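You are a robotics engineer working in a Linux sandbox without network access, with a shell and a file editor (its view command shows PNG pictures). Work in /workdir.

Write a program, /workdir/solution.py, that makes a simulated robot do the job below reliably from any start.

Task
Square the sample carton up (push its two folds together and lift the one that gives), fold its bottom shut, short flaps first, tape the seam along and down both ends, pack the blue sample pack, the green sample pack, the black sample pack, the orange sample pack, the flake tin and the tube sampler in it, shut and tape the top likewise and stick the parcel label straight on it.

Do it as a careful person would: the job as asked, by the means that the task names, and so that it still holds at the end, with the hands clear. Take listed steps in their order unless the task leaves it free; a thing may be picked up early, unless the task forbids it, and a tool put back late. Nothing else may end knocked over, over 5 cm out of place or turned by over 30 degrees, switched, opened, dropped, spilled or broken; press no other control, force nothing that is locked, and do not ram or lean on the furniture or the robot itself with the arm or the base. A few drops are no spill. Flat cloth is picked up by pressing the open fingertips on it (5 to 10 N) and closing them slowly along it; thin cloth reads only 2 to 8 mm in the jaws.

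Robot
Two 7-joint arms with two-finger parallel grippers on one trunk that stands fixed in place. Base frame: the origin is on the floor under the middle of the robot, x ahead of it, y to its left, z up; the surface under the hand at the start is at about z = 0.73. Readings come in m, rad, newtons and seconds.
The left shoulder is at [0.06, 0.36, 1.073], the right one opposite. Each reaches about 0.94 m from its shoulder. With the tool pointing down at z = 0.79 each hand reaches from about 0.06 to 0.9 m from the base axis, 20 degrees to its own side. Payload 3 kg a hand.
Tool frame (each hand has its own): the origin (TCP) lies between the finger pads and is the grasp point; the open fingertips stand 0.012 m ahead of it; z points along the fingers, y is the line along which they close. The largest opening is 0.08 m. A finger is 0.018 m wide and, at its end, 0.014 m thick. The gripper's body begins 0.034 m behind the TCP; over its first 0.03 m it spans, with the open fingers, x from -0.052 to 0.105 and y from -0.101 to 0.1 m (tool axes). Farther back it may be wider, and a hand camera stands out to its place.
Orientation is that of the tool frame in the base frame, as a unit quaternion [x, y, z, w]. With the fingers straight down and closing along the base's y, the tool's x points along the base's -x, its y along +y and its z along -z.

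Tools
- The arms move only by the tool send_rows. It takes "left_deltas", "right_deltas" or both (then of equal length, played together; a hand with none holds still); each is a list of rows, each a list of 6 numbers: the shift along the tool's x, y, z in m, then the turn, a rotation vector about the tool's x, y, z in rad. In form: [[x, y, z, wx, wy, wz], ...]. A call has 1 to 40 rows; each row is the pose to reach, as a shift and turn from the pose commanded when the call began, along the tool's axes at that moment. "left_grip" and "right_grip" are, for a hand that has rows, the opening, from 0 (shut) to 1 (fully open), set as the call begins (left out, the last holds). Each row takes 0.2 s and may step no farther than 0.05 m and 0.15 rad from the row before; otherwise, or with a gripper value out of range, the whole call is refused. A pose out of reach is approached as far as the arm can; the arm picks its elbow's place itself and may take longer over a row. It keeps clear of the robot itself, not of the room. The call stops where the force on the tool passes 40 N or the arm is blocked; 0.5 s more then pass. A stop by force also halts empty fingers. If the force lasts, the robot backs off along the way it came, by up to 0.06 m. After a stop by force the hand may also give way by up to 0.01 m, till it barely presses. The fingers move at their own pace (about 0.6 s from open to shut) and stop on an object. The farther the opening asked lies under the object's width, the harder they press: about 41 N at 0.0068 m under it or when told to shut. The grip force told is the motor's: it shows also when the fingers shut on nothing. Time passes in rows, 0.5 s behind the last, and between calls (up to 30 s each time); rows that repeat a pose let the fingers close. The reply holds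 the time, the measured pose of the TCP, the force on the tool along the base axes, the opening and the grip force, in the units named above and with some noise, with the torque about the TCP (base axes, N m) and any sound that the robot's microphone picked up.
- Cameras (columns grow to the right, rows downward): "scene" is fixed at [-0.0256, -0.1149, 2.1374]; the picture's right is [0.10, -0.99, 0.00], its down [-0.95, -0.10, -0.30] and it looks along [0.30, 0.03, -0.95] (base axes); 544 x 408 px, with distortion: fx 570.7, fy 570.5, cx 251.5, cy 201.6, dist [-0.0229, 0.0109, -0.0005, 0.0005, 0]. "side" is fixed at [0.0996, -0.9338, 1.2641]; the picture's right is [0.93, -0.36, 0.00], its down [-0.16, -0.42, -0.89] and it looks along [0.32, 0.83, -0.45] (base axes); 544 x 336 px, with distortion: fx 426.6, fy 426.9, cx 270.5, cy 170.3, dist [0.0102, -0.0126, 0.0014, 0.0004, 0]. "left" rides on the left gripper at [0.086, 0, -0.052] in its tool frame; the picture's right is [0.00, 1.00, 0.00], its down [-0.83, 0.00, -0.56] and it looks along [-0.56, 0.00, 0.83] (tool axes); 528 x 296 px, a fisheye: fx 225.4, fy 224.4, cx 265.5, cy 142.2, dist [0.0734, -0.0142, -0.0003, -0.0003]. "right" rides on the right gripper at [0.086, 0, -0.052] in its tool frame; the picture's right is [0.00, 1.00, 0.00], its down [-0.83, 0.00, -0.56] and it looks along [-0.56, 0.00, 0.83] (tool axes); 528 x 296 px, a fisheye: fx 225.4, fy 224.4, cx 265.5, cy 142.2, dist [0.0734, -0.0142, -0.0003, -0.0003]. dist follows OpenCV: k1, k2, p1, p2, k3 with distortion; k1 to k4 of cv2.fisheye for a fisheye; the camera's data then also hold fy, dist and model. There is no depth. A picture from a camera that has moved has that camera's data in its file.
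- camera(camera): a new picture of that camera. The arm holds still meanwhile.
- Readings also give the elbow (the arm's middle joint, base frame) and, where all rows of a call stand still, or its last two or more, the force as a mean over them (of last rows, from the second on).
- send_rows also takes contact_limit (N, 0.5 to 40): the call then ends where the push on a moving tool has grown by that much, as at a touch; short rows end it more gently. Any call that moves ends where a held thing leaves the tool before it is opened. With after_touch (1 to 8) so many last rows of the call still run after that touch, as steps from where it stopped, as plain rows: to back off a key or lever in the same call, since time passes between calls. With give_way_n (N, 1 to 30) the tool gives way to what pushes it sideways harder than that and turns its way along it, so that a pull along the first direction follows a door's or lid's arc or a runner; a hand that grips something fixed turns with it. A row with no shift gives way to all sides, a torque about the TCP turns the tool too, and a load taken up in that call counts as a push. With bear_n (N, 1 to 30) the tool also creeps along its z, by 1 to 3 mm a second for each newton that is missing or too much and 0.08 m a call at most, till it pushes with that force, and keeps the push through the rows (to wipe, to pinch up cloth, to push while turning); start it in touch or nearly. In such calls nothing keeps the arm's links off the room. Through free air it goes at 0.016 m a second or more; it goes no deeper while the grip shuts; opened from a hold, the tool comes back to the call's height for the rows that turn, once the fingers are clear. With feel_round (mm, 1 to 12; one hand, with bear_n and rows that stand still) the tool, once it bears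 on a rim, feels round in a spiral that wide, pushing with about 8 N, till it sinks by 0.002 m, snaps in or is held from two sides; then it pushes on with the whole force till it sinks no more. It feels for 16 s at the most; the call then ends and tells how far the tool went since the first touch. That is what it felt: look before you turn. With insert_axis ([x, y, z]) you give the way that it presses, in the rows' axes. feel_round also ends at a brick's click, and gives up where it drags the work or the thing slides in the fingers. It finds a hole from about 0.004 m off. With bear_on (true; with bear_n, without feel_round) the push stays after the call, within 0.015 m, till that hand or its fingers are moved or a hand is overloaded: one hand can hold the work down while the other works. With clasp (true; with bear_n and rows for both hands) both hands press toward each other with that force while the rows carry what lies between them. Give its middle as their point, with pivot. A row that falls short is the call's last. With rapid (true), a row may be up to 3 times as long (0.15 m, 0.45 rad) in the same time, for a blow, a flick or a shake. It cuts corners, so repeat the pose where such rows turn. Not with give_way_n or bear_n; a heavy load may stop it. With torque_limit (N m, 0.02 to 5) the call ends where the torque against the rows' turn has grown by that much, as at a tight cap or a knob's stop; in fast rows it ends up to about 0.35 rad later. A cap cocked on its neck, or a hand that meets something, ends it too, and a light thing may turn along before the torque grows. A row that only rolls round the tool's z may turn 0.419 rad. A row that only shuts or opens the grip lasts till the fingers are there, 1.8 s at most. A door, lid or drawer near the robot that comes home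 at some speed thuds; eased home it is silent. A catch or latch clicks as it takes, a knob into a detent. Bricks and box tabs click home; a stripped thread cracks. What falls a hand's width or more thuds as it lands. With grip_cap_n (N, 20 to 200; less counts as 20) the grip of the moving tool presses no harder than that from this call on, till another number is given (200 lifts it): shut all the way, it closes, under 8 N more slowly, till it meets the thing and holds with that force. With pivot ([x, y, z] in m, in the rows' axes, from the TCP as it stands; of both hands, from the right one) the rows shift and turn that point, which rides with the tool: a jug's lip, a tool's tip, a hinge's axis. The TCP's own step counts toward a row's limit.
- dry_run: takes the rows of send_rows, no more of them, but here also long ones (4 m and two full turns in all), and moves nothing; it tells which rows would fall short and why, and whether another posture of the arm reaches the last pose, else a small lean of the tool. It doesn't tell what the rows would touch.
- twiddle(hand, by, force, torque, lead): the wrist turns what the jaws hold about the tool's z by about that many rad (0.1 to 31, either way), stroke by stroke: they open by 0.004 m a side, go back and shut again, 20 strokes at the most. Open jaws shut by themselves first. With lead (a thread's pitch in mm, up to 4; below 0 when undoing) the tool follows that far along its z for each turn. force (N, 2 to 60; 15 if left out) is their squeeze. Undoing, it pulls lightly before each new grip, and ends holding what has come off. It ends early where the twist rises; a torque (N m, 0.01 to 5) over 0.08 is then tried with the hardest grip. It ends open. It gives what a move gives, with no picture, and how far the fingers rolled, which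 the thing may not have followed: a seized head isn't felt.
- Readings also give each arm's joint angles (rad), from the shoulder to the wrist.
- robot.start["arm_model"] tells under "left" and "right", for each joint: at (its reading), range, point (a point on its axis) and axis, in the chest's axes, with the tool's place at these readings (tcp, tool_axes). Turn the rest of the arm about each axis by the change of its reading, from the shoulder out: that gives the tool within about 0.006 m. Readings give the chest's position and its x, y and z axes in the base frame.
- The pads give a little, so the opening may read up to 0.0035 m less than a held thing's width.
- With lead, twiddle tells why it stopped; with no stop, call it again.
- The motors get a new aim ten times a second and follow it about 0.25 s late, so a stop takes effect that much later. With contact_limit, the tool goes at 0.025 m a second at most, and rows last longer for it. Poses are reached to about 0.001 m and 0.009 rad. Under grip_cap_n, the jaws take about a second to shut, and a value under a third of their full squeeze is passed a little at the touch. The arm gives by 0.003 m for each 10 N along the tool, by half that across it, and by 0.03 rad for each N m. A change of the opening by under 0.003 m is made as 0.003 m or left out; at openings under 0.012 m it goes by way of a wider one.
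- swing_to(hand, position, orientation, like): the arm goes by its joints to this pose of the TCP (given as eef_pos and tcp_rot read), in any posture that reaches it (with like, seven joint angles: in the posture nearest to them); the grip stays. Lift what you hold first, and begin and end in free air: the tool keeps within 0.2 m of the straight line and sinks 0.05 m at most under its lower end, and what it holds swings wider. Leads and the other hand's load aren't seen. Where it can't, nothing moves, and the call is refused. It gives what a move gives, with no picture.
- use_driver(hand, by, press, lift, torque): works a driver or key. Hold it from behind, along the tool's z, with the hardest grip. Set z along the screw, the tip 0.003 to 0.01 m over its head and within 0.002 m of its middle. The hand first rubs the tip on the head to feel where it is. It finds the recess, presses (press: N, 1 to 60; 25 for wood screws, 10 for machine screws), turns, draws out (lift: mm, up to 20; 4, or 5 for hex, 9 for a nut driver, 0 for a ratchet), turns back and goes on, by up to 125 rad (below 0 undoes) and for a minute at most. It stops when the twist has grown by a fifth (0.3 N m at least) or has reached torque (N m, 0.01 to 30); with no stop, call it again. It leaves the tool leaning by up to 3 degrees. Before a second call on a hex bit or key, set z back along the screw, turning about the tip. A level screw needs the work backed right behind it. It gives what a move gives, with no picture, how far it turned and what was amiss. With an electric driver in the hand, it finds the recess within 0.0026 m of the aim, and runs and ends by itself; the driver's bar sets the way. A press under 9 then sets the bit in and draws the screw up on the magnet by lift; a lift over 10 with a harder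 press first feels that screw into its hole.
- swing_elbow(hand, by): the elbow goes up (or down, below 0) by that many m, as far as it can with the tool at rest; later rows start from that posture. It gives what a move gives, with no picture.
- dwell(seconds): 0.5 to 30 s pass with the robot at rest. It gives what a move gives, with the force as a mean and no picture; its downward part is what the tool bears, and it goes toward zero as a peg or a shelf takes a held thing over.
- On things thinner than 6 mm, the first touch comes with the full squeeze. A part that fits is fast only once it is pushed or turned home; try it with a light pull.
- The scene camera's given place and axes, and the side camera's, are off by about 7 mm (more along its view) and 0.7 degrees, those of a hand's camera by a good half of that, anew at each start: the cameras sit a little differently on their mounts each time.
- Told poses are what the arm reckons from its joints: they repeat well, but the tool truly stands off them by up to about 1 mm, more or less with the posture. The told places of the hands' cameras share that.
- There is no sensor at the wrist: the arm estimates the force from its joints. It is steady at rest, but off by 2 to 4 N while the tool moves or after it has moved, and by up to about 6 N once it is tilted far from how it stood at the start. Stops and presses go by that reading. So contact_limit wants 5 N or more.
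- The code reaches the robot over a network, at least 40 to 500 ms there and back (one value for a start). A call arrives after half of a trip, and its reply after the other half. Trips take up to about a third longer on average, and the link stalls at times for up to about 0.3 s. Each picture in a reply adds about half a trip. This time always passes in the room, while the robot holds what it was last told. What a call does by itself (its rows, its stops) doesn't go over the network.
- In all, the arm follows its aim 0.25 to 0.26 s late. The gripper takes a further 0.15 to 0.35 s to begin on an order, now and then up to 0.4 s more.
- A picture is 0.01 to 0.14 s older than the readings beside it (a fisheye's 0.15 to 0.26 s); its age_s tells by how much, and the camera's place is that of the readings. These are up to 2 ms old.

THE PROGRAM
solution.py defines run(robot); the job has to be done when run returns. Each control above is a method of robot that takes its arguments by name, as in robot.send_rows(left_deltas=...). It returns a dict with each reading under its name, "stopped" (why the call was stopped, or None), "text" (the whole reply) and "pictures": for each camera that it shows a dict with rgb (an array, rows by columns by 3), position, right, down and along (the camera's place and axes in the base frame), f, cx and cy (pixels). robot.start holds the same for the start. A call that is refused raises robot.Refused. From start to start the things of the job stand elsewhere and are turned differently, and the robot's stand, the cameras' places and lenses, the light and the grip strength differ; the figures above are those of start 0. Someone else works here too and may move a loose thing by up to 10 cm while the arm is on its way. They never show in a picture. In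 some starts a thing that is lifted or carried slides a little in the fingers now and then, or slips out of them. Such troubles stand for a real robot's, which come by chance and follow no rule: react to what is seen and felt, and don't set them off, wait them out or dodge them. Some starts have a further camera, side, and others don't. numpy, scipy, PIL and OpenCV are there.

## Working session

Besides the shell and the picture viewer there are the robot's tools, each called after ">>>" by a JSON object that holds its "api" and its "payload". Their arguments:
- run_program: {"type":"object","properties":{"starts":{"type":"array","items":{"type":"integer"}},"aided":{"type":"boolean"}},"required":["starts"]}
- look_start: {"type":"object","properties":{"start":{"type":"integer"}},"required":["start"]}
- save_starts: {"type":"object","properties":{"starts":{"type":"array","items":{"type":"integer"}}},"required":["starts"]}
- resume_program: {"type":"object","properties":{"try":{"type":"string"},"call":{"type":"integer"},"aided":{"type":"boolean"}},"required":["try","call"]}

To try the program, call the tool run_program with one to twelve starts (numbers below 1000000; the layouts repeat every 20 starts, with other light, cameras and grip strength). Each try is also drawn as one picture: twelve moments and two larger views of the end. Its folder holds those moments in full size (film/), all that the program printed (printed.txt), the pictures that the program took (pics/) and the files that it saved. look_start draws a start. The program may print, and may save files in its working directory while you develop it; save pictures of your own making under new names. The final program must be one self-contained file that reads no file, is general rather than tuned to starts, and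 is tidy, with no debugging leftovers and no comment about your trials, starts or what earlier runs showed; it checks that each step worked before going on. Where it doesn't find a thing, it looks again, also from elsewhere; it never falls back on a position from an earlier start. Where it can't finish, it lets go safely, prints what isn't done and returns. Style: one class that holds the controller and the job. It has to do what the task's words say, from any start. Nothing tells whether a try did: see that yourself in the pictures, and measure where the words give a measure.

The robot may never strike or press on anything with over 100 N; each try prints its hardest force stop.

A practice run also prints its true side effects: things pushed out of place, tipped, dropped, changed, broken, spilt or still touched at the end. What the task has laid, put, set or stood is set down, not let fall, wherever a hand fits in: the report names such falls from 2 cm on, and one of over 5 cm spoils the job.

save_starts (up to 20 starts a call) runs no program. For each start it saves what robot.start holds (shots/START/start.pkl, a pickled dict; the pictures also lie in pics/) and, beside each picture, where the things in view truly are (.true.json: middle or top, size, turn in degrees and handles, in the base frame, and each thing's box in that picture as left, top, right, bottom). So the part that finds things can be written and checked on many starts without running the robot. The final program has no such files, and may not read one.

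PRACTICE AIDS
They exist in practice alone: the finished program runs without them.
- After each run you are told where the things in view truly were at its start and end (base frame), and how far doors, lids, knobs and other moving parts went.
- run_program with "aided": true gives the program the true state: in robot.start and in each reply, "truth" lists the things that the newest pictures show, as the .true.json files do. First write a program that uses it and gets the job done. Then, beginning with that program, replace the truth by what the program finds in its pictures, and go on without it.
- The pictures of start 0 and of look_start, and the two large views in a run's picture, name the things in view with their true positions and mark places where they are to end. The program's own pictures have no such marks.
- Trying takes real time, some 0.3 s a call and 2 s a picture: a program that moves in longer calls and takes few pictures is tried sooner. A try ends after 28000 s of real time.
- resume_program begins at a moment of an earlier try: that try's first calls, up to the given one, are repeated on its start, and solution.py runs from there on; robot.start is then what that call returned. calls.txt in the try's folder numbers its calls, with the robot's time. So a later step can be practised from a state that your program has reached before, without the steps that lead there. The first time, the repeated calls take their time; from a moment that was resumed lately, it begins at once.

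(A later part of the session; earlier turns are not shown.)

```bash
cd /workdir && wc -l src/* && cat src/p0_head* src/p0b_ways*
```

```text
   258 src/p0_head.py
   311 src/p0b_ways.py
   283 src/p1_move.py
   178 src/p2_see.py
   114 src/p3_find.py
   297 src/p4_job.py
   204 src/p4b_tape.py
   175 src/p4c_pack.py
    59 src/p6_run.py
  1879 total
"""Set up, pack, tape and label the sample carton with two arms and their hand cameras."""
from contextlib import suppress
from functools import partial
from itertools import pairwise, product
from operator import itemgetter

import cv2
import numpy as np
from scipy.spatial.transform import Rotation

X, Y, Z = np.eye(3)
HANDS = ('left', 'right')
OUTWARD = {'left': Y, 'right': -Y}
OTHER = {'left': 'right', 'right': 'left'}
SHOULDERS = {hand: (0.06, 0, 1.073) + OUTWARD[hand] * 0.36 for hand in HANDS}
SHOULDER_GIRTH = 0.135

# Sizes of the things of the job, in metres.
TABLE = 0.73
CLEAR = 1.08
LENGTH, WIDTH, WALL, FLAP, CARD = 0.23, 0.16, 0.101, 0.08, 0.0033
BOARD = (0.33, 0.22, 0.011)
FEEDER = 0.075
LABEL = (0.114, 0.076)
PACK = (0.103, 0.056, 0.023)

# The tape gun as it lies, from the middle of its handle (x forward, y toward its roll), and that point's height.
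DISC, ROLLER, GRIP = np.array([[0.1305, 0.026, 0], [0.234, -0.033, 0], [0.062, 0, -0.002]])
GUN_LEVEL = 0.759
SEAT = (GRIP, np.diag([-1.0, 1, -1]))

# Ways to shift the gun a little, the least first, where the hand does not fit over its handle.
GUN_SHIFTS = 0.01 * np.array(sorted(((x, y, 0) for x in range(5) for y in range(-2, 5) if np.hypot(x, y) <= 4), key=np.linalg.norm))

# Ways to shift one of the goods, the least first, where the fingers do not fit in beside it.
GOODS_SHIFTS = 0.006 * np.array(sorted(product(range(-8, 9), range(-8, 9), [0]), key=np.linalg.norm))

# Heights over the table: the rim of the carton standing on its flaps and on its bottom, and where it is clasped.
HIGH_RIM, LOW_RIM, CLASP = 0.1815, 0.104, 0.121
BITE = 0.012

# What is known of the carton: x, y, its turn and its corner's angle; once it stands, also its upper flaps' angles and its rim's height.
CORNER, LONG, SHORT, RIM = 3, slice(4, 8, 2), slice(5, 8, 2), 8

# Ways to slide the flat carton, the shortest first; where the fingers go at its folds, and its outline.
SLIDES = sorted(product(np.r_[-0.05:0.02:0.005, 0.02:0.09:0.02], np.arange(-6, 7) * 0.015, range(-30, 31, 10)),
                key=lambda slide: np.linalg.norm(np.multiply(slide, (1, 1, 0.002))))
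FINGER_ROOM = np.r_[np.linspace((-0.137, -0.045, 0), (-0.137, 0.045, 0), 9), np.linspace((0.298, -0.016, 0), (0.298, 0.016, 0), 4)]
FLAT_ROOM = np.array([*FINGER_ROOM, *product(np.linspace(-0.112, 0.262, 20), np.linspace(-0.13, 0.13, 9), [0])])

# Round the standing carton: its walls, and the tips of its spread flaps.
FOOTPRINT = np.array([*product(np.linspace(-0.118, 0.118, 9), np.linspace(-0.083, 0.083, 7), [0])])
WINGS = np.array([*product((-0.115, 0.115), (-0.15, 0.15), [0]), *product((-0.185, 0.185), (-0.08, 0.08), [0])])

# Ways to lean on the carton: the turn from the seam, the lean and the camera's side.
FAR_END_HOLDS = [(180, 12, 1), (180, 12, -1), (180, 0, 1), (180, 0, -1), (180, 25, -1)]
NEAR_END_HOLDS = list(product((90, 45), (25,), (1, -1)))
FOLDS = list(product((1, -1), (1, -1), HANDS))
LEGS = ('far end', 'seam', 'near end', 'cut')
LABEL_ROLLS, LABEL_ASIDE, LAYS = (0, 15, 30, 40), 0.04, list(product((1, -1), (-1, 1)))
PINCHES = list(product(HANDS[::-1], (0, 25, -25), (1, -1)))

# Colours as log(red / green), log(blue / green) and log(green), taken from those of the table top.
CARD_HUE, WHITE_HUE = (0.32, -0.19), (0.16, 0.06)
PAINTS = {'table': (0, 0, -0.1), 'card': (0.35, -0.17, 0), 'white': (0.18, 0.09, 0.55), 'blue': (-0.13, 0.56, -0.3),
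          'green': (-0.36, -0.1, 0), 'black': (0.18, 0.14, -0.75), 'orange': (0.75, -0.55, 0), 'wine': (0.88, 0.14, -0.5)}

# The goods: name, size, the paint that marks each besides white, the least share of its top in this paint, and how far it is squeezed.
GOODS = (*((f'{paint} sample pack', PACK, paint, 0.25, 0.0035) for paint in ('blue', 'green', 'black', 'orange')),
         ('flake tin', (0.08, 0.056, 0.024), 'white', 0.7, 0.0035), ('tube sampler', (0.106, 0.045, 0.033), 'wine', 0.12, 0.002))

# Tool frame: the fingertips' lead over the TCP, the wrist's distance behind it, the hand camera's place and line of sight.
TIP, WRIST = 0.012, 0.207
EYE, SIGHT = np.array([0.086, 0.0, -0.052]), np.array([-0.56, 0.0, 0.828])

# Balls that fill the held gun and the hand (place in the tool frame, radius) and the forearm (back from the wrist, inward, radius).
HAND_BALLS = np.array([[-0.08, 0.026, 0, 0.06], [-0.175, -0.02, 0, 0.04], [0.1, 0, 0, 0.02]]
                      + [[0, y, -0.057, 0.023] for y in np.linspace(-0.08, 0.08, 7)]
                      + [[0, y, -0.085, 0.028] for y in np.linspace(-0.072, 0.072, 5)]
                      + [[-0.033, 0, -0.066, 0.022], [0.092, 0, -0.069, 0.022], [0, 0, -0.14, 0.048], [0, 0, -0.19, 0.05],
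                         [0, 0, -0.24, 0.052]])
ARM_BALLS = np.array([[0, 0, 0.062], [0, 0.075, 0.052], [0.07, 0.085, 0.05], [0.13, 0.06, 0.055], [0.2, 0.02, 0.085],
                      [0.28, 0, 0.085]])
LADEN = np.r_[HAND_BALLS[:, 3], ARM_BALLS[:, 2], 0.07, 0.095]
BARE = np.r_[-1, -1, -1, LADEN[3:]]
BOWS = np.array([0 * Z, Z, -X, X, Y, -Y, Z - X, Z + X, -1.5 * X]) * 0.15
SEEDS = np.array([[0, 0.2, 0, 2.2, twist, 1, roll] for twist in (-1.5, 0, 1.5) for roll in (-2.6, -0.8, 1)])


def vec(*values):
    return np.array(values, float)


def unit(v):
    return v / np.linalg.norm(v, axis=-1, keepdims=True)


def heading(degrees):
    return vec(np.cos(np.radians(degrees)), np.sin(np.radians(degrees)), 0)


def wrap(angle, period=360):
    return (angle + period / 2) % period - period / 2


def spin(axis, degrees):
    return Rotation.from_rotvec(unit(axis) * np.radians(degrees)).as_matrix()


def rotvec(matrix):
    return Rotation.from_matrix(matrix).as_rotvec()


def frame(z, x):
    """Axes with the given z, and x as near to the given one as can be."""
    z = unit(z)
    x = unit(x - z * (x @ z))
    return np.column_stack([x, np.cross(z, x), z])


def lean(toward, degrees, camera):
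    """A tool that points down, its wrist leaning to one side, its camera on the given side."""
    angle = np.radians(degrees)
    return frame(-Z * np.cos(angle) - toward * np.sin(angle), camera)


def at_tips(point, axes):
    return point - axes[:, 2] * TIP, axes


def shifted(pose, shift):
    return pose[0] + shift, pose[1]


def carried(pose, pivot, turn, shift):
    """A pose that is turned about a point and then shifted."""
    return pivot + shift + turn @ (pose[0] - pivot), turn @ pose[1]


def raised(hand, pose, *heights):
    """Poses so much higher, and so much farther out that the wrist keeps its distance from the shoulder."""
    way = []
    for height in heights:
        wrist = pose[0] + Z * height - pose[1][:, 2] * WRIST - SHOULDERS[hand]
        lack = np.sqrt(max(0.325 ** 2 - wrist[2] ** 2, 0)) - np.hypot(*wrist[:2])
        way.append(shifted(pose, Z * height + unit(wrist * (1, 1, 0)) * np.clip(lack, 0, max(height, 0) / 2)))
    return way


def filled(plan, step, turn):
    """A plan with so many poses put in between that no hand steps or turns by more than given."""
    rows = {hand: [] for hand in plan}
    for starts, ends in pairwise(zip(*plan.values())):
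        legs = [(end[0] - start[0], rotvec(end[1] @ start[1].T)) for start, end in zip(starts, ends)]
        count = 1 + int(max(max(np.linalg.norm(shift) / step, np.linalg.norm(twist) / turn) for shift, twist in legs))
        for hand, start, (shift, twist) in zip(plan, starts, legs):
            rows[hand] += [carried(start, start[0], Rotation.from_rotvec(twist * part).as_matrix(), shift * part)
                           for part in np.arange(1, count + 1) / count]
    return rows


def portion(plan, first, last=None):
    return {hand: way[first:last] for hand, way in plan.items()}


def joined(*plans):
    return {hand: [pose for plan in plans for pose in plan[hand]] for hand in plans[0]}


def viewpoint(target, azimuth, tilt, distance):
    """A hand whose camera looks at the target from one side; at a tilt of -34 it looks straight down."""
    axes = lean(heading(azimuth), tilt, heading(azimuth))
    return target - axes @ (SIGHT * distance + EYE), axes


def axes_at(place, height):
    """The point at a height over a place (x, y, turn), and the directions along and across it."""
    return vec(*place[:2], TABLE + height), heading(place[2]), heading(place[2] + 90)


def placed(points, place):
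    """Points round a thing that lies at a place, just so high over the table that they meet what stands on it."""
    return vec(*place[:2], TABLE + 0.024) + points @ spin(Z, -place[2])


def block(middle, axes, size):
    """A box as five rows: its middle, its three axes and its half sizes."""
    return np.array([middle, *axes, np.asarray(size) / 2])


def level_block(x, y, yaw, foot, size):
    along = heading(yaw)
    return block(vec(x, y, foot + size[2] / 2), (along, np.cross(Z, along), Z), size)


def carton_blocks(middle, along, across, up, corner, upper, lower):
    """The walls and flaps of the carton. Flap angles go round from the long side at -across."""
    slant = along * np.cos(np.radians(corner)) + across * np.sin(np.radians(corner))
    square = across * np.cos(np.radians(corner)) - along * np.sin(np.radians(corner))
    sides = ((along, -across, -slant * WIDTH, LENGTH), (slant, -square, along * LENGTH, WIDTH),
             (along, across, slant * WIDTH, LENGTH), (slant, square, -along * LENGTH, WIDTH))
    blocks = []
    for (run, out, offset, length), *angles in zip(sides, upper, lower):
        centre = middle + offset / 2
        blocks.append(block(centre + out * CARD / 2, (run, out, up), (length + CARD, CARD, WALL)))
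        hinge = WALL / 2 - (CARD if length == WIDTH else 0)
        for end, angle in zip((up, -up), np.radians(angles)):
            reach = end * np.cos(angle) - out * np.sin(angle)
            face = out * np.cos(angle) + end * np.sin(angle)
            blocks.append(block(centre + end * hinge + reach * FLAP / 2 + face * CARD / 2,
                                (run, face, reach), (length - CARD, CARD, FLAP)))
    return np.array(blocks)


def carton_shape(x, y, yaw, corner, *standing):
    """The carton lying on its long wall, whose middle is at x, y, or standing there."""
    along, across, angle = heading(yaw), heading(yaw + 90), np.radians(corner)
    if standing:
        *flaps, rim = standing
        return carton_blocks(vec(x, y, TABLE + rim - WALL / 2), along, across, Z, corner, flaps, [90 * (rim < WALL + FLAP / 2)] * 4)
    middle = vec(x, y, TABLE + CARD) + (along * np.cos(angle) + Z * np.sin(angle)) * WIDTH / 2
    return carton_blocks(middle, along, Z, across, corner, [0] * 4, [0] * 4)


def flat_blocks(foot, size):
    """The shape of a box of this size that lies at x, y with some turn."""
    return lambda x, y, yaw: level_block(x, y, yaw, foot, size)[None]


def gun_blocks(x, y, yaw):
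    """The red parts of the tape gun as it lies: its handle, and the disc at x, y on its roll."""
    handle = vec(x, y, 0) - spin(Z, yaw) @ (DISC - (0.007, 0, 0))
    return np.array([level_block(*handle[:2], yaw, GUN_LEVEL - 0.013, (0.1265, 0.0217, 0.026))]
                    + [level_block(x, y, turn, GUN_LEVEL + 0.021, (0.07, 0.0139, 0.002)) for turn in np.arange(8) * 22.5])


def leaflet_blocks(x, y, yaw, depth=0.002):
    """The leaflet, which leans back from its foot at x, y, and so much of the room behind it."""
    up = Z * np.cos(np.radians(27)) + heading(yaw) * np.sin(np.radians(27))
    back = np.cross(heading(yaw + 90), up)
    return block(vec(x, y, TABLE) + up * 0.1485 + back * depth / 2, (heading(yaw + 90), back, up), (0.42, depth, 0.297))[None]


def distances(points, blocks):
    """How far each point is from the nearest of the blocks."""
    beyond = np.abs(np.einsum('bij,...bj->...bi', blocks[:, 1:4], points[..., None, :] - blocks[:, 0])) - blocks[:, 4]
    return np.linalg.norm(np.maximum(beyond, 0), axis=-1).min(-1)


def meets(eye, rays, blocks):
    """Which of the rays from the eye meet any of the blocks."""
    start = np.einsum('bij,bj->bi', blocks[:, 1:4], eye - blocks[:, 0])
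    step = np.einsum('bij,nj->nbi', blocks[:, 1:4], rays) + 1e-12
    one, other = (-blocks[:, 4] - start) / step, (blocks[:, 4] - start) / step
    enter, leave = np.minimum(one, other).max(2), np.maximum(one, other).min(2)
    return ((enter < leave) & (leave > 0)).any(1)


def slid(lying, ahead, aside, turn):
    """The flat carton when its middle is shifted along its own axes, and it is turned about that."""
    shift = spin(Z, lying[2]) @ (WIDTH / 2 + ahead, aside, 0) - heading(lying[2] + turn) * WIDTH / 2
    return lying + (*shift[:2], turn, 0)


def drag_plan(lying, goal, turn):
    """Both hands come down on the flat carton, on a line that is turned so far from its length, and slide it to the goal."""
    def hands(place, *heights):
        top = vec(*place[:2], TABLE + 0.012) + heading(place[2]) * WIDTH / 2
        return astride(top, heading(place[2] + turn), [(0.1, height, 5) for height in heights])

    return joined(hands(lying, 0.1 + WIDTH * np.sin(np.radians(lying[CORNER])), 0.008), *(hands(place, 0.008) for place in np.linspace(lying, goal, 4)[1:]), hands(goal, 0.06))


def squaring_plan(lying, pusher, tilt):
    """One hand stands at the fold that stays. The other pushes the fold that gives, and lifts it on its arc.

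    Both lean a little at first, to push on the layers of card that make the carton open. Later the steep wall
    rolls on the body of the hand that stands, which rises with it and moves the carton on. In the last two poses
    that hand takes over on the upper wall, leaning away from the other arm.
    """
    root, along, across = axes_at(lying, 0)
    angles = np.array([lying[CORNER]] * 3 + [angle for angle in (10, 20, 30, 40, 50, 60, 70, 80, 86, 92) if angle > lying[CORNER] + 3])
    sine, cosine = np.sin(np.radians(angles)), np.cos(np.radians(angles))
    hinge = np.maximum(0.008, 0.052 + CARD * sine - 0.075 * cosine)
    stop, over = -LENGTH / 2 - 0.005 - hinge[0], np.r_[0.025, 0 * angles[1:]]
    press = np.r_[0, 0, np.interp(angles[2:], (2, 10, 30, 65, 93), (0.01, 0.009, 0.002, 0.004, 0.003))]
    aheads = stop + hinge + LENGTH + WIDTH * cosine + 0.009 + CARD * sine - press + np.r_[0.0105, 0.0105, 0 * angles[2:]]
    heights = WIDTH * sine - np.interp(angles, (70, 92), (0, 0.003)) + over
    lifts, parts = np.maximum(0.075 * sine - 0.061, 0) + over + 0.001, np.interp(angles, (20, 45), (1, 0))
    pushing = [at_tips(root + along * ahead + Z * height, spin(across, -11 * part) @ lean(across, tilt * part, along))
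               for ahead, height, part in zip(aheads, heights, parts)]
    standing = [at_tips(root + along * (stop + push) + Z * lift, lean(-along, 5 * part, -along)) for push, lift, part in zip(press, lifts, parts)]
    apart = spin(along, 15 * round(along[0]) * OUTWARD[pusher][1])
< truncated lines 305-311 >
...s tips' distance from the middle, their height over the rim, its lean."""
    return [at_tips(rim + out * reach + Z * height, spin(out, aside) @ lean(out, tilt, out)) for reach, height, tilt in points]


def astride(rim, out, points, apart=0):
    """Both hands at facing sides. Where one is behind the other, they lean apart by up to so many degrees."""
    return {hand: beside(rim, out * side, points, -apart * out[0]) for hand, side in zip(HANDS, (1, -1))}


def spreading(half):
    """Points that bend a flap outward from within, and the one to leave by."""
    steps = ((-0.025, 0.11), (-0.025, 0.062), (0.01, 0.055), (0.035, 0.04), (0.05, 0.02), (0.055, 0), (0.05, -0.01))
    return [(half + reach, height, 20) for reach, height in steps], [(half + 0.05, 0.13, 20)]


def closing(half, outside, tilt):
    """Points that push a flap upright from outside and then fold it flat."""
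    points = [(half + outside, 0.12, 5)] + [(half + reach, np.interp(reach, (0.035, 0.06, 0.088), (0.062, 0.05, 0.03)), 5)
                                            for reach in np.minimum(outside, (0.088, 0.06, 0.035))]
    for angle, radius in ((0, 0.061), (15, 0.06), (30, 0.06), (45, 0.053), (60, 0.045), (75, 0.045), (94, 0.045)):
        sine, cosine = np.sin(np.radians(angle)), np.cos(np.radians(angle))
        points.append((half - radius * sine + 0.013 * cosine, 0.004 + radius * cosine + 0.006 * sine, np.clip(angle, 5, tilt)))
    return points


# Works of both hands astride the carton: at which flaps, their opening, their points and the points to leave by.
SPREAD_LONG, SPREAD_SHORT = (LONG, 0.048, *spreading(WIDTH / 2)), (SHORT, 0.048, *spreading(LENGTH / 2))
FOLD_SHORT = (SHORT, 0.048, closing(LENGTH / 2, 0.028, 15) + [(0.074, -0.034, 15)], [(0.08, 0.02, 15), (0.15, 0.13, 10)])
FOLD_LONG = (LONG, 0, closing(WIDTH / 2, 0.088, 30), [(0.05, 0.05, 30), (0.1, 0.14, 30)])

# The works by which the carton is slid: they press on its long flaps, where these are spread or else on top.
OPEN_HOLDS = [(LONG, 0.048, [(0.13, height, 10) for height in (0.1, 0.05, -0.01)], [(0.13, 0.1, 10)])]
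TOP_HOLDS = [(SHORT, 0.072, [(0.085, height, 15) for height in (0.12, 0.065, 0.009, 0.006, 0.004, 0.002)], [(0.085, 0.1, 15)]),
             (LONG, 0.08, [(0.09, 0.12, 20), (0.068, 0.055, 20), (0.054, 0.018, 20), *((0.051, height, 20) for height in (0.008, 0.005, 0.003))],
              [(0.06, 0.06, 20), (0.1, 0.13, 20)])]


def work_plan(rim, places, work, flip):
    """Both hands do a work on the carton at the first place, slide it through the others, and leave it."""
    flaps, opening, points, leave = work
    stages = [(places[0], points), *((place, points[-1:]) for place in places[1:]), (places[-1], leave)]
    return joined(*(astride(vec(*place[:2], TABLE + rim), heading(place[2] + flip + 90 * (flaps is LONG)), points, 0 if opening else 10)
                    for place, points in stages))


def work_plans(rim, places, *works):
    return [work_plan(rim, places, work, flip) for work in works for flip in (0, 180)]


def slide_places(start, goal):
    return np.linspace(start[:3], (*goal[:2], start[2] + wrap(goal[2] - start[2], 180)), 5)


def long_flap_stages(rim, along, across, end, side, holder):
    """One hand, open, comes down on both short flaps while the other still keeps its own down by the hinge.

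    That holder is tilted, to bear on the stack with the tin and spare the tube. The other hand then shuts the long
    flap that faces it, and the holder the one on its own side.
    Each stage is a hand, its way, its opening, the length of its steps and the force with which it then bears.
    """
    axes = spin(across, 8.5) @ lean(across * side, 15, across * side)
    along, across, helper = along * end, across * side, OTHER[holder]
    closers = [beside(rim, out, closing(WIDTH / 2, 0.088, 30)) for out in (across, -across)]
    hold = [at_tips(rim + along * ahead + across * 0.036 + Z * height, axes)
            for ahead, height in ((0.03, 0.11), (0.014, 0.068), (0.01, 0.03), (0.002, -0.008))]
    return [(helper, beside(rim - across * 0.02, -along, [(0.085, 0.014, 35), (0.098, 0.009, 40), (0.098, 0.005, 40)]), 0.048, 0.006, 0),
            (holder, beside(rim, along, [(0.095, 0.06, 15), (0.11, 0.12, 0)]) + hold[:2], 0.08, 0.04, 0),
            (holder, hold[2:], 0.08, 0.008, 20),
            (helper, beside(rim, -along, [(0.13, 0.07, 40), (0.19, 0.12, 20)])
             + beside(rim, unit(-along - across), [(0.22, 0.12, 10)]) + closers[1][:2], 0.048, 0.04, 0),
            (helper, closers[1][2:], 0.048, 0.008, 18),
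            (holder, [shifted(hold[-1], across * 0.04 + Z * 0.09)] + closers[0][:2], 0.048, 0.03, 0),
            (holder, closers[0][2:], 0.048, 0.008, 0)]


def short_flap_plan(rim, along, end, holder):
    return astride(rim, along * end * OUTWARD[holder][1], closing(LENGTH / 2, 0.088, 15) + [(0.074, -0.004, 15)])


def folding_plan(rim, along, across, end, side, holder):
    """The chief poses of both hands as they shut the top."""
    plan = {hand: way[:2] + way[5::3] for hand, way in short_flap_plan(rim, along, end, holder).items()}
    poses = {hand: way[-1] for hand, way in plan.items()}
    for hand, way, _, step, _ in long_flap_stages(rim, along, across, end, side, holder):
        for poses[hand] in way[::-3][::-1] if step < 0.02 else way:
            plan = {each: plan[each] + [pose] for each, pose in poses.items()}
    return joined(plan, astride(rim, across * side * OUTWARD[holder][1], FOLD_LONG[3]))


def pressing(point, toward, tilt, camera):
    """A hand that comes down to press on a point, leaning to one side, with its camera on that side (1) or not (-1)."""
    return [at_tips(point + Z * height, lean(toward, tilt, toward * camera)) for height in (0.1, 0.008)]


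def gun_grip(place, seat=SEAT):
    """The hand on the tape gun that lies with its disc at x, y and some turn."""
    turn = spin(Z, place[2])
    return vec(*place[:2], GUN_LEVEL) + turn @ (seat[0] - DISC), turn @ seat[1]


def gun_taking(place):
    """The hand comes down behind the gun's roll and moves up to it, where it bears the gun's weight best."""
    return [shifted(gun_grip(place), Z * height - heading(place[2]) * back) for height, back in ((0.042, 0.009), (0, 0.009), (0, 0))]


def gun_nip(place, pitch, height=0):
    """The fingertips on just the top of the gun's handle, the hand leaning forward."""
    forward = heading(place[2])
    return at_tips(gun_grip(place)[0] - forward * 0.02 + Z * (0.007 + height), lean(forward, pitch, -forward))


def stroke(rim, along, points, seat=SEAT):
    """The right hand with the tape gun: the roller's place along the seam, its height over the rim, the gun's pitch."""
    way = []
    for ahead, height, pitch in points:
        gun = spin(np.cross(Z, along), pitch) @ np.column_stack([along, Z, np.cross(along, Z)])
        way.append((rim + along * ahead + Z * height + gun @ (seat[0] - ROLLER), gun @ seat[1]))
    return way


def rolling(*contacts):
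    """Points of a stroke at which the roller presses on the carton. The wrist gives mostly across the gun."""
    points = []
    for ahead, height, normal, pitch, force in contacts:
        out, soft = heading(normal)[:2], heading(80 - pitch)[:2]
        points.append((*vec(ahead, height) + out * (0.0125 - 0.00025 * force) - soft * (soft @ out) * 0.00115 * force, pitch))
    return points


END = LENGTH / 2 + CARD
FAR_END = [(0.15, 0.1, 85), (0.152, -0.058, 90)] + rolling(
    (END, -0.058, 0, 90, 9), (END, -0.004, 0, 89, 9), (END - 0.001, 0, 30, 87, 8), (END - 0.003, 0.002, 60, 85, 10),
    (END - 0.005, CARD, 90, 82, 12), (0.075, CARD, 90, 72, 14))
SEAM = rolling((0.02, CARD, 90, 57, 14), (-0.09, CARD, 90, 46, 13))
NEAR_END = (rolling((0.005 - END, CARD, 90, 44, 11), (0.003 - END, 0.002, 120, 43, 4)) + [(-0.133, 0.003, 43), (-0.135, -0.008, 42)]
            + rolling((-END, -0.008, 180, 42, 10), (-END, -0.06, 180, 38, 11)))
CUT = rolling(*((-END, -0.06, 180, pitch, 8) for pitch in (47, 50, 53, 56)))
GUN_AWAY = [(-0.15, -0.05, 48), (-0.155, 0.1, 55)]
WHOLE_STROKE = [*FAR_END[:2], FAR_END[-1], NEAR_END[3], NEAR_END[-1], CUT[1], *GUN_AWAY]


def leaving(pose, away):
    """The left hand rises off the carton and goes aside."""
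    return [shifted(pose, shift) for shift in (Z * 0.03, Z * 0.08 + away * 0.08, Z * 0.15 + Y * 0.2)]


def far_end_plan(rim, along, turn, tilt, camera):
    """The left hand comes down on the near end and leaves again, while the gun goes up the far end."""
    high, low = pressing(rim - along * 0.075, spin(Z, turn) @ along, tilt, camera)
    return {'left': [high, low, low, low, *leaving(low, np.cross(Z, along) - along * 0.7)[1:]],
            'right': stroke(rim, along, itemgetter(0, 1, 4, 7, 7, 7)(FAR_END))}


def near_end_plan(rim, along, turn, tilt, camera):
    """The left hand comes down on the far end and leaves again, while the gun goes down the near end."""
    high, low = pressing(rim + along * 0.07 + np.cross(Z, along) * 0.035, spin(Z, turn) @ along, tilt, camera)
    return {'left': [high, low, low, low, *leaving(low, np.cross(Z, along))[1:]],
            'right': stroke(rim, along, [SEAM[-1], SEAM[-1], NEAR_END[-1], CUT[1], GUN_AWAY[1], GUN_AWAY[1]])}


def clasp_pose(point, out, up, tilt):
    """A hand whose open fingertips stand on the wall that faces out, leaning about their edge toward up."""
    axes = frame(-out * np.cos(np.radians(tilt)) - up * np.sin(np.radians(tilt)), -up)
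    edge = 0.009 * np.sign(tilt)
    return point + up * edge - axes @ vec(-edge, 0, TIP), axes


def turn_over_plan(foot, out):
    """Both hands clasp the carton between its long walls, the left at out, and roll it over."""
    steps = [(0, CLASP + 0.1, 0.04), (0, CLASP, 0.025), (0, CLASP, 0.008), (0, CLASP, 0)]
    for angle in range(0, 181, 15):
        cosine, sine = np.cos(np.radians(angle)), np.sin(np.radians(angle))
        lowest = max(CLASP * cosine, (CLASP - WALL - FLAP) * cosine) + END * sine
        steps.append((angle, max(lowest + 0.02, 0.19 * min(angle, 180 - angle, 60) / 60), 0))
    steps += [(180, WALL + FLAP + CARD - CLASP + lift, gap) for lift, gap in ((0, 0), (0, 0.025), (0.16, 0.04))]
    return {hand: [clasp_pose(foot + Z * height + out * (WIDTH / 2 + CARD + gap) * side, out * side, spin(out, angle) @ Z,
                              np.interp(angle, (30, 150), (10, -13)))
                   for angle, height, gap in steps] for hand, side in zip(HANDS, (1, -1))}


def stand_up_plan(lying, goal, hand, slant, camera, flip=0):
    """A hand pinches the lying carton by its upper bottom flap, tips it upright and sets it down at the goal."""
    run, foot = heading(lying[2]), vec(*goal[:2], TABLE)
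    axis, corner = np.cross(Z, run), np.radians(lying[3])
    middle = vec(*lying[:2], TABLE + CARD) + (run * np.cos(corner) + Z * np.sin(corner)) * WIDTH / 2
    tip = 2 * middle - vec(*lying[:2], TABLE + CARD / 2) - axis * (WALL / 2 + FLAP)
    pinch = (tip + axis * 0.013, frame(spin(Z, slant) @ axis, run * camera))
    yaw = wrap(goal[2] - lying[2] + flip)
    way = [shifted(pinch, -axis * 0.035 + Z * 0.1), shifted(pinch, -axis * 0.035), pinch]
    for tipped, height, part in ((0, 0.11, 0), (30, 0.17, 0), (60, 0.19, 0.2), (90, 0.18, 0.5), (90, 0.16, 1), (90, 0.1315, 1)):
        place = middle + (foot - middle) * part
        way.append(carried(pinch, middle, spin(Z, yaw * part) @ spin(run, -tipped), vec(*place[:2], TABLE + height) - middle))
    return {hand: way}


def gripping(point, camera):
    """A hand over one of the goods, its camera raised so far that it clears the carton's wall later."""
    return at_tips(point, lean(-camera, 20, camera))


def packing_way(place, index, side):
    """A hand lowers one of the goods on its stack, leaning so that it clears that end of the carton.

    The two stacks grow by turns. Over the second the hand leans less, to clear the first.
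    """
    (_, width, height), second, (foot, along, across) = GOODS[index][1], index % 2, axes_at(place, 0)
    out, camera, level = along * (1 - 2 * second), across * side, 2 * CARD + PACK[2] * (index // 2)
    tilt = spin(np.cross(out, Z), 20 if second else 24)
    edge = foot + camera * 0.004 + out * ((0.039 if second else 0.045) - width / 2) + Z * (level + 0.002)
    pose = carried(gripping(edge + out * width / 2 + Z * (height - BITE), camera), edge, tilt, 0)
    return [shifted(pose, -out * aside + Z * lift) for aside, lift in ((0.018, 0.22 - level), (0.012, 0.06), (0.005, 0.02), (0, 0))]


def label_pinch(place, roll):
    """The right hand slips a finger under the label's free end and lifts that end; shut, it then peels the label off."""
    forward = heading(place[2])
    end = vec(*place[:2], TABLE + FEEDER) - forward * LABEL[0] / 2
    axes = lean(-forward, 35, np.cross(Z, forward)) @ spin(Y, roll)
    steps = ((0, -0.05, 0.08), (0.002, 0, 0.0265), (0.0224, 0, -0.0025), (0.027, 0, 0.018), (0.028, 0, 0.04), (0.03, 0, 0.07), (0.06, 0, 0.17))
    return {'right': [at_tips(end + spin(Z, place[2]) @ step, axes) for step in steps]}


def label_arc(place, roll, end, side):
    """The right hand sets the hanging label's far end down on the carton, beside the seam, and swings the rest about it."""
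    top, along, across = axes_at(place, LOW_RIM + CARD)
    spot, along = top + across * side * LABEL_ASIDE, along * end
    axes = lean(-along, 20, np.cross(Z, along)) @ spin(Y, roll)
    end = spot + along * LABEL[0] / 2 + (Z * 0.94 - along * 0.34) * 0.02
    steps = ((76, 0.1), (76, 0.02), (76, -0.002), (62, -0.001), (48, -0.001), (34, -0.001), (20, -0.001), (8, -0.001), (0, -0.002))
    return {'right': [at_tips(end + spin(np.cross(Z, along), angle) @ along * -0.076 + Z * lift, axes) for angle, lift in steps]}


# Stages of the job at a place of the carton: each is a list of plans, of which one has to be within reach.

def work_stages(rim, works, place):
    for work in works:
        yield work_plans(rim, [place], work)


def bottom_stages(lying, pinches, place):
    yield from work_stages(HIGH_RIM, (FOLD_SHORT, SPREAD_LONG, FOLD_LONG), place)
    yield [stand_up_plan(lying, place, *pinch) for pinch in pinches]


def taping_stages(height, place):
    rim, along, _ = axes_at(place, height)
    yield [{'right': stroke(rim, along, WHOLE_STROKE)}]
    yield [far_end_plan(rim, along, *hold) for hold in FAR_END_HOLDS]
    yield [near_end_plan(rim, along, *hold) for hold in NEAR_END_HOLDS]


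def turning_stages(place):
    foot, _, across = axes_at(place, 0)
    yield [{hand: way[:2] + way[4:-3:2] + way[-3:] for hand, way in turn_over_plan(foot, across * np.sign(across[1])).items()}]
    yield work_plans(LOW_RIM, [place], SPREAD_LONG)


def packing_stages(place):
    for index in (0, 1):
        yield [{'left': packing_way(place, index, side)} for side in (1, -1)]


def top_stages(place):
    yield [folding_plan(*axes_at(place, LOW_RIM), *fold) for fold in FOLDS]


def label_stages(roll, place):
    yield [label_arc(place, roll, *lay) for lay in LAYS]
```

```bash
cd /workdir && cat src/p1_move*
```

```text
class Packer:
    """The controller of the two arms, and the job that they do."""

    def __init__(self, robot):
        self.robot = robot
        self.troubles = (RuntimeError, robot.Refused)
        self.reading = dict(robot.start)
        self.aim = {hand: self.pose(hand) for hand in HANDS}
        chest, axes = np.array(robot.start['chest position']), np.array(robot.start['chest axes'])
        self.arms = {hand: dict(at=np.array(model['at']), range=np.array(model['range']),
                                point=chest + model['point'] @ axes, axis=unit(model['axis'] @ axes),
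                                tcp=chest + model['tcp'] @ axes, tool=(model['tool_axes'] @ axes).T)
                     for hand, model in robot.start['arm_model'].items() if hand in HANDS}
        self.mount = {hand: np.zeros(6) for hand in HANDS}
        self.table_hue = {}
        self.things = {'table': level_block(0.6, 0, 0, TABLE - 0.1, (2, 3, 0.1))[None],
                       'stand': level_block(0, 0, 0, TABLE, (0.35, 1, 0.025))[None]}
        self.places, self.goods, self.held = {}, {}, {}
        self.carton = self.former = self.views = self.wrist_roll = None
        self.seat, self.untaped, self.sounds, self.alarmed = SEAT, set(LEGS), '', False

    # ------------------------------------------------------------------ readings

    def pose(self, hand):
        return vec(*self.reading[hand + '_eef_pos']), Rotation.from_quat(self.reading[hand + '_tcp_rot']).as_matrix()

    def force(self, hand):
        return vec(*self.reading[hand + '_ft_force'])

    def opening(self, hand):
        return self.reading[hand + '_opening']

    def joints(self, hand):
        return vec(*self.reading[hand + '_joint angles'])

    def call(self, control, **arguments):
        reply = getattr(self.robot, control)(**arguments)
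        self.reading.update(reply)
        self.sounds += reply.get('text', '').partition('heard:')[2].partition('\n')[0]
        return reply

    # ------------------------------------------------------------------ planning

    def forward(self, hand, postures):
        """For each posture: the tool's place and axes, and a point on each joint's axis with that axis."""
        arm = self.arms[hand]
        turn, shift, points, lines = np.tile(np.eye(3), (len(postures), 1, 1)), np.zeros((len(postures), 3)), [], []
        for point, axis, angle in zip(arm['point'], arm['axis'], (postures - arm['at']).T[..., None, None]):
            cross = np.cross(np.eye(3), axis)
            points.append(turn @ point + shift)
            lines.append(turn @ axis)
            turn = turn @ (np.eye(3) + np.sin(angle) * cross + (1 - np.cos(angle)) * (cross @ cross))
            shift = points[-1] - turn @ point
        return turn @ arm['tcp'] + shift, turn @ arm['tool'], np.stack(points, 1), np.stack(lines, 1)

    def solve(self, hand, places, axes, postures, lift):
        """The postures that the given ones pass into at these poses, with the elbows lifted or not, and whether they reach them."""
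        low, high = self.arms[hand]['range'].T
        for remaining in range(30 if lift else 9, 0, -1):
            at, turned, points, lines = self.forward(hand, postures)
            miss = np.c_[places - at, 0.15 * np.cross(turned, axes, axis=1).sum(2)]
            if not lift and np.abs(miss).max() < 0.001:
                break
            slopes = np.concatenate([np.cross(lines, at[:, None] - points), 0.3 * lines], 2)
            ease = -0.3 * ((2 * postures - low - high) / (high - low)) ** 7
            ease[:, :3] += np.cross(lines[:, :3], points[:, 3:4] - points[:, :3])[..., 2]
            ease *= lift and remaining > 3
            for _ in range(2):
                rest = miss[..., None] - slopes.transpose(0, 2, 1) @ ease[..., None]
                change = ease + (slopes @ np.linalg.solve(slopes.transpose(0, 2, 1) @ slopes + 1e-4 * np.eye(6), rest))[..., 0]
                stuck = np.where(change > 0, postures >= high, postures <= low)
                slopes[stuck] = 0
                if not stuck.any():
                    break
            postures = np.clip(postures + change / np.maximum(np.abs(change).max(1, keepdims=True) / 0.4, 1), low, high)
        return postures, (np.linalg.norm(miss, axis=1) < 0.002) & ((turned * axes).sum((1, 2)) > 2.9)

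    def freedom(self, hand, postures):
        """How far from awkward the postures are: 0 at worst, 1 is plenty. Other joints make up for one at its end, but not for the elbow."""
        low, high = self.arms[hand]['range'].T
        _, _, upper_roll, elbow, _, wrist, _ = postures.T
        return np.minimum.reduce([np.clip(np.minimum(postures - low, high - postures).min(1) / 0.3, 0.3, 1), (high[3] - elbow) / 0.3,
                                  (elbow - 0.65) / 0.3, (wrist + 0.1) / 0.5, (2.2 - np.abs(upper_roll)) / 0.8])

    def balls(self, hand, postures):
        """Middles of the balls that fill the hand and the arm; the last is the elbow."""
        at, turned, points, lines = self.forward(hand, postures)
        forearm = lines[:, 4] * np.sign(((points[:, 4] - points[:, 3]) * lines[:, 4]).sum(1, keepdims=True))
        links = [points[:, 5] - forearm * back - lines[:, 5] * inward * OUTWARD[hand][1] for back, inward, _ in ARM_BALLS]
        links += [points[:, 2] * 0.6 + points[:, 1] * 0.4, points[:, 3]]
        return np.concatenate([at[:, None] + HAND_BALLS[:, :3] @ turned.transpose(0, 2, 1), np.stack(links, 1)], 1)

    def radii(self, hand, laden=False):
        return LADEN if hand == 'right' and (laden or self.held.get(hand) == 'gun') else BARE

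    def clearance(self, points):
        """How far each point is from the nearest of the things that stand around."""
        return distances(points, np.concatenate(list(self.things.values())))

    def rate(self, hand, ways, seeds, laden):
        """For each pose of each way of a hand, begun from the best of the seeds: the room left, the posture and the balls."""
        postures, rooms, tracks = [np.tile(seeds, (len(ways), 1))], [], []
        for poses in zip(*ways):
            places, axes = (np.repeat(part, len(seeds), 0) for part in zip(*poses))
            posture, reached = self.solve(hand, places, axes, postures[-1], seeds is SEEDS and not tracks)
            postures.append(posture)
            tracks.append(self.balls(hand, posture))
            gaps = self.clearance(tracks[-1])
            gaps[:, :3] = np.minimum(gaps[:, :3], np.linalg.norm((tracks[-1][:, :3] - SHOULDERS[hand])[..., :2], axis=2) - SHOULDER_GIRTH)
            gap = (gaps - self.radii(hand, laden)).min(1)
            rooms.append(np.minimum.reduce([np.where(reached, self.freedom(hand, posture), -2), gap / 0.03 + 0.3,
                                            (tracks[-1][:, -1, 2] - 1.05) / 0.1]))
        effort = np.abs(postures[1] - self.joints(hand)).sum(1)
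        best = (np.min(rooms, 0) - 0.01 * effort).reshape(len(ways), -1).argmax(1) + np.arange(len(ways)) * len(seeds)
        return [np.array(each)[:, best] for each in (rooms, postures[1:], tracks)]

    def rate_plans(self, plans, starts=None, alone=False, laden=False):
        """The room that each pose of each plan leaves to joints' ends, things and the other arm, and the postures.

        A plan is a way for one hand or both. It begins near the postures given by starts(hand), or else in the best ones.
        """
        rooms, postures = [], {}
        tracks = {hand: self.balls(hand, self.joints(hand)[None])[None] for hand in HANDS}
        for hand in plans[0]:
            seeds = starts(hand)[None] if starts else SEEDS
            room, postures[hand], tracks[hand] = self.rate(hand, [plan[hand] for plan in plans], seeds, laden)
            rooms.append(room)
        if not alone or len(postures) == 2:
            reach = self.radii('right', laden) + BARE[:, None]
            rooms.append([(np.linalg.norm(left[:, :, None] - right[:, None], axis=3) - reach).min((1, 2)) / 0.03 + 0.3
                          for left, right in zip(*np.broadcast_arrays(tracks['left'], tracks['right']))])
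        return np.min(rooms, 0), postures

    def least_rooms(self, plans, **options):
        """The least room that each plan leaves. An idle hand is taken to go aside, unless it holds something."""
        room = np.zeros(len(plans))
        for hands in {frozenset(plan) for plan in plans}:
            alike = [index for index, plan in enumerate(plans) if set(plan) == hands]
            room[alike] = self.rate_plans([plans[index] for index in alike], alone=hands >= set(self.held), **options)[0].min(0)
        return room

    def rank(self, build, variants, enough=0.8, least=-0.5, **options):
        """The few variants whose plans leave most room; of those that leave enough, the first ones."""
        variants = list(variants)
        room = np.full(len(variants), -2.0)
        for first in range(0, len(variants), 32):
            if room.max() < enough:
                room[first:first + 32] = self.least_rooms([build(*variant) for variant in variants[first:first + 32]], **options)
        if room.max(initial=-2) < least:
            raise RuntimeError('it is out of reach')
        order = np.argsort(0.1 * np.linspace(0, 1, len(room)) - np.minimum(room, enough))[:4]
        self.note('rank', variants[order[0]], room[order])
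        return [variants[index] for index in order if room[index] >= min(0.4, room[order[0]])]

    # ------------------------------------------------------------------ moving

    def move(self, plan, grip=None, step=0.045, turn=0.14, rest=0, **options):
        """Take one hand or both through their poses. Tells whether a touch ended it."""
        rows = filled({hand: [self.aim[hand], *way, *way[-1:] * rest] for hand, way in plan.items()}, step, turn)
        grips = grip if isinstance(grip, dict) else dict.fromkeys(plan, grip)
        options.update({hand + '_grip': float(width / 0.08) for hand, width in grips.items() if width is not None})
        for first in range(0, len(rows[next(iter(plan))]), 40):
            for hand, way in portion(rows, first, first + 40).items():
                place, axes = self.aim[hand]
                options[hand + '_deltas'] = [np.r_[(p - place) @ axes, rotvec(axes.T @ a)].tolist() for p, a in way]
            reply = self.call('send_rows', **options)
            stopped, short, missed = reply['stopped'] or '', 'out of reach' in reply['text'], 0
            for hand, way in portion(rows, first, first + 40).items():
                self.aim[hand] = self.pose(hand) if short or stopped or 'bear_n' in options else way[-1]
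                missed = max(missed, np.linalg.norm(self.aim[hand][0] - way[-1][0]))
            if 'contact_limit' in options and 'the force on the tool' in stopped:
                return True
            self.held = {hand: thing for hand, thing in self.held.items() if f'({hand} hand): the held thing left' not in reply['text']}
            if stopped or short and missed > 0.01:
                raise RuntimeError(stopped or 'a pose was out of reach')
        return False

    def shift(self, hand, by, **options):
        return self.move({hand: [shifted(self.aim[hand], by)]}, **options)

    def squeeze(self, hand, width):
        self.move({hand: [self.aim[hand]]}, grip=width, rest=5)
        return self.opening(hand)

    def release(self, hand, width):
        self.held.pop(hand, None)
        self.squeeze(hand, width)

    def bear(self, hand, force, within=0.022):
        """Press down with this force, on what must lie so near, and go on doing so."""
        start, axes = self.aim[hand]
        self.move({hand: [(start, axes)]}, rest=11, bear_n=force, bear_on=True, insert_axis=(-axes[2]).tolist())
        if np.linalg.norm(self.aim[hand][0] - start) > within:
            raise RuntimeError('the carton was not under the hand')

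    def carry(self, plan, **options):
        """Go through a plan with the carton in the hands. After a trouble, take it back to where the plan began."""
        try:
            self.move(portion(plan, 1), **options)
        except self.troubles:
            place, axes = self.aim['right' if 'right' in plan else 'left']
            apart = [np.linalg.norm(p - place) + 0.1 * np.linalg.norm(a - axes) for p, a in plan.get('right') or plan['left']]
            self.move({hand: way[max(np.argmin(apart) - 1, 0)::-1] for hand, way in plan.items()}, **options)
            raise

    def swing(self, plan):
        """One hand after the other goes by its joints into the best posture for a plan, over its start if it can, and then there."""
        for hand, best in self.rate_plans([plan], alone=True)[1].items():
            place, axes = plan[hand][0]
            ends = [vec(*place[:2], max(place[2], CLEAR - sunk)) + aside
                    for sunk in (-0.06, 0, 0.07, 0.14) for aside in (OUTWARD[hand] * 0.1, *BOWS / 2)]
            ways = [{hand: [(point, axes) for point in np.linspace(place, end, 7)]} for end in ends]
            rooms, postures = self.rate_plans(ways, lambda _: best[0, 0])
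            self.rise(hand)
            for pick in np.argsort(0.005 * np.arange(len(ends)) - np.minimum(rooms[1:].min(0), 0.3) - np.minimum(rooms[-1], 0.5))[:6]:
                with suppress(self.robot.Refused):
                    self.call('swing_to', hand=hand, position=ends[pick].tolist(), like=postures[hand][-1, pick].tolist(),
                              orientation=Rotation.from_matrix(axes).as_quat().tolist())
                    break
            else:
                raise RuntimeError('the arm found no way')
            self.aim[hand] = self.pose(hand)
            self.move({hand: plan[hand][:1]})

    def lift_elbows(self, hands):
        """Elbows drift aside as the arms move; the plans count on their being up."""
        for hand in hands:
            now, (place, axes) = self.joints(hand)[None], self.pose(hand)
            best = self.solve(hand, place[None], axes[None], now, True)[0]
            if abs(best - now)[0, 2] > 0.25:
                self.note('elbow', now, best)
                self.call('swing_elbow', hand=hand, by=0.004 + float(np.ptp(self.balls(hand, np.r_[now, best])[:, -1, 2])))
                self.note('elbow', self.joints(hand))

    def glide(self, plan, grip=None, spare=0.1):
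        """Go to where a plan begins, straight or in a bow, if the way there and the plan leave nearly the room that they can."""
        self.lift_elbows(plan)
        straight = filled({hand: [self.aim[hand], way[0]] for hand, way in plan.items()}, 0.04, 0.13)
        count = max(map(len, straight.values()))
        bends = np.sin(np.linspace(0, np.pi, count + 1))
        routes = [{hand: [shifted(pose, bow * bend) for pose, bend in zip([self.aim[hand], *way], bends)]
                   for hand, way in straight.items()} for bow in BOWS]
        rooms = self.rate_plans([joined(route, filled(plan, 0.2, 0.5)) for route in routes], self.joints)[0]
        there = rooms[1:count + 1].min(0)
        good = ((there >= np.clip(rooms[[0, count]].min(0), -0.5, 0.4) - spare)
                & (rooms[count:].min(0) >= min(0.4, self.rate_plans([plan], alone=True)[0].min()) - spare))
        if good.any():
            self.move(portion(routes[np.where(good, np.minimum(there, 0.4) - 0.01 * np.arange(len(BOWS)), -9).argmax()], 1), grip)
            self.lift_elbows(plan)
            self.aim.update({hand: self.pose(hand) for hand in plan})
        return good.any()

    def rise(self, hand):
        height = CLEAR - self.aim[hand][0][2]
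        way = raised(hand, self.aim[hand], *np.linspace(0, height, 4))
        if height > 0.02 and not self.glide({hand: way[-1:]}):
            self.move({hand: way})

    def park(self, hand):
        home = {hand: [(vec(0.42, 0, 1.1) + OUTWARD[hand] * 0.5, frame(-Z, -X))]}
        if np.linalg.norm(self.aim[hand][0] - home[hand][0][0]) > 0.02:
            self.rise(hand)
            if not self.glide(home):
                self.swing(home)

    def approach(self, plan, grip=None, others=()):
        """Bring the hands through free air to where a plan begins, or one of the others if that spares a swing. Gives that plan."""
        for hand in set(HANDS) - {*plan, *self.held}:
            self.park(hand)
        for spare, choice in product((0.1, 0.35) if set(plan) & set(self.held) else (0.1,), (plan, *others)):
            if set(choice) == set(plan) and self.glide(choice, grip, spare):
                return choice
        for hand in list(plan)[1:]:
            self.park(hand)
        self.swing(plan)
        self.move(portion(plan, 0, 1), grip)
        return plan

    def begin(self, build, variants, grip=None, **options):
        """Bring the hands to the start of one of the best variants of a plan. Gives that plan."""
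        best, *others = (build(*variant) for variant in self.rank(build, variants, **options))
        return self.approach(best, grip, others)
```

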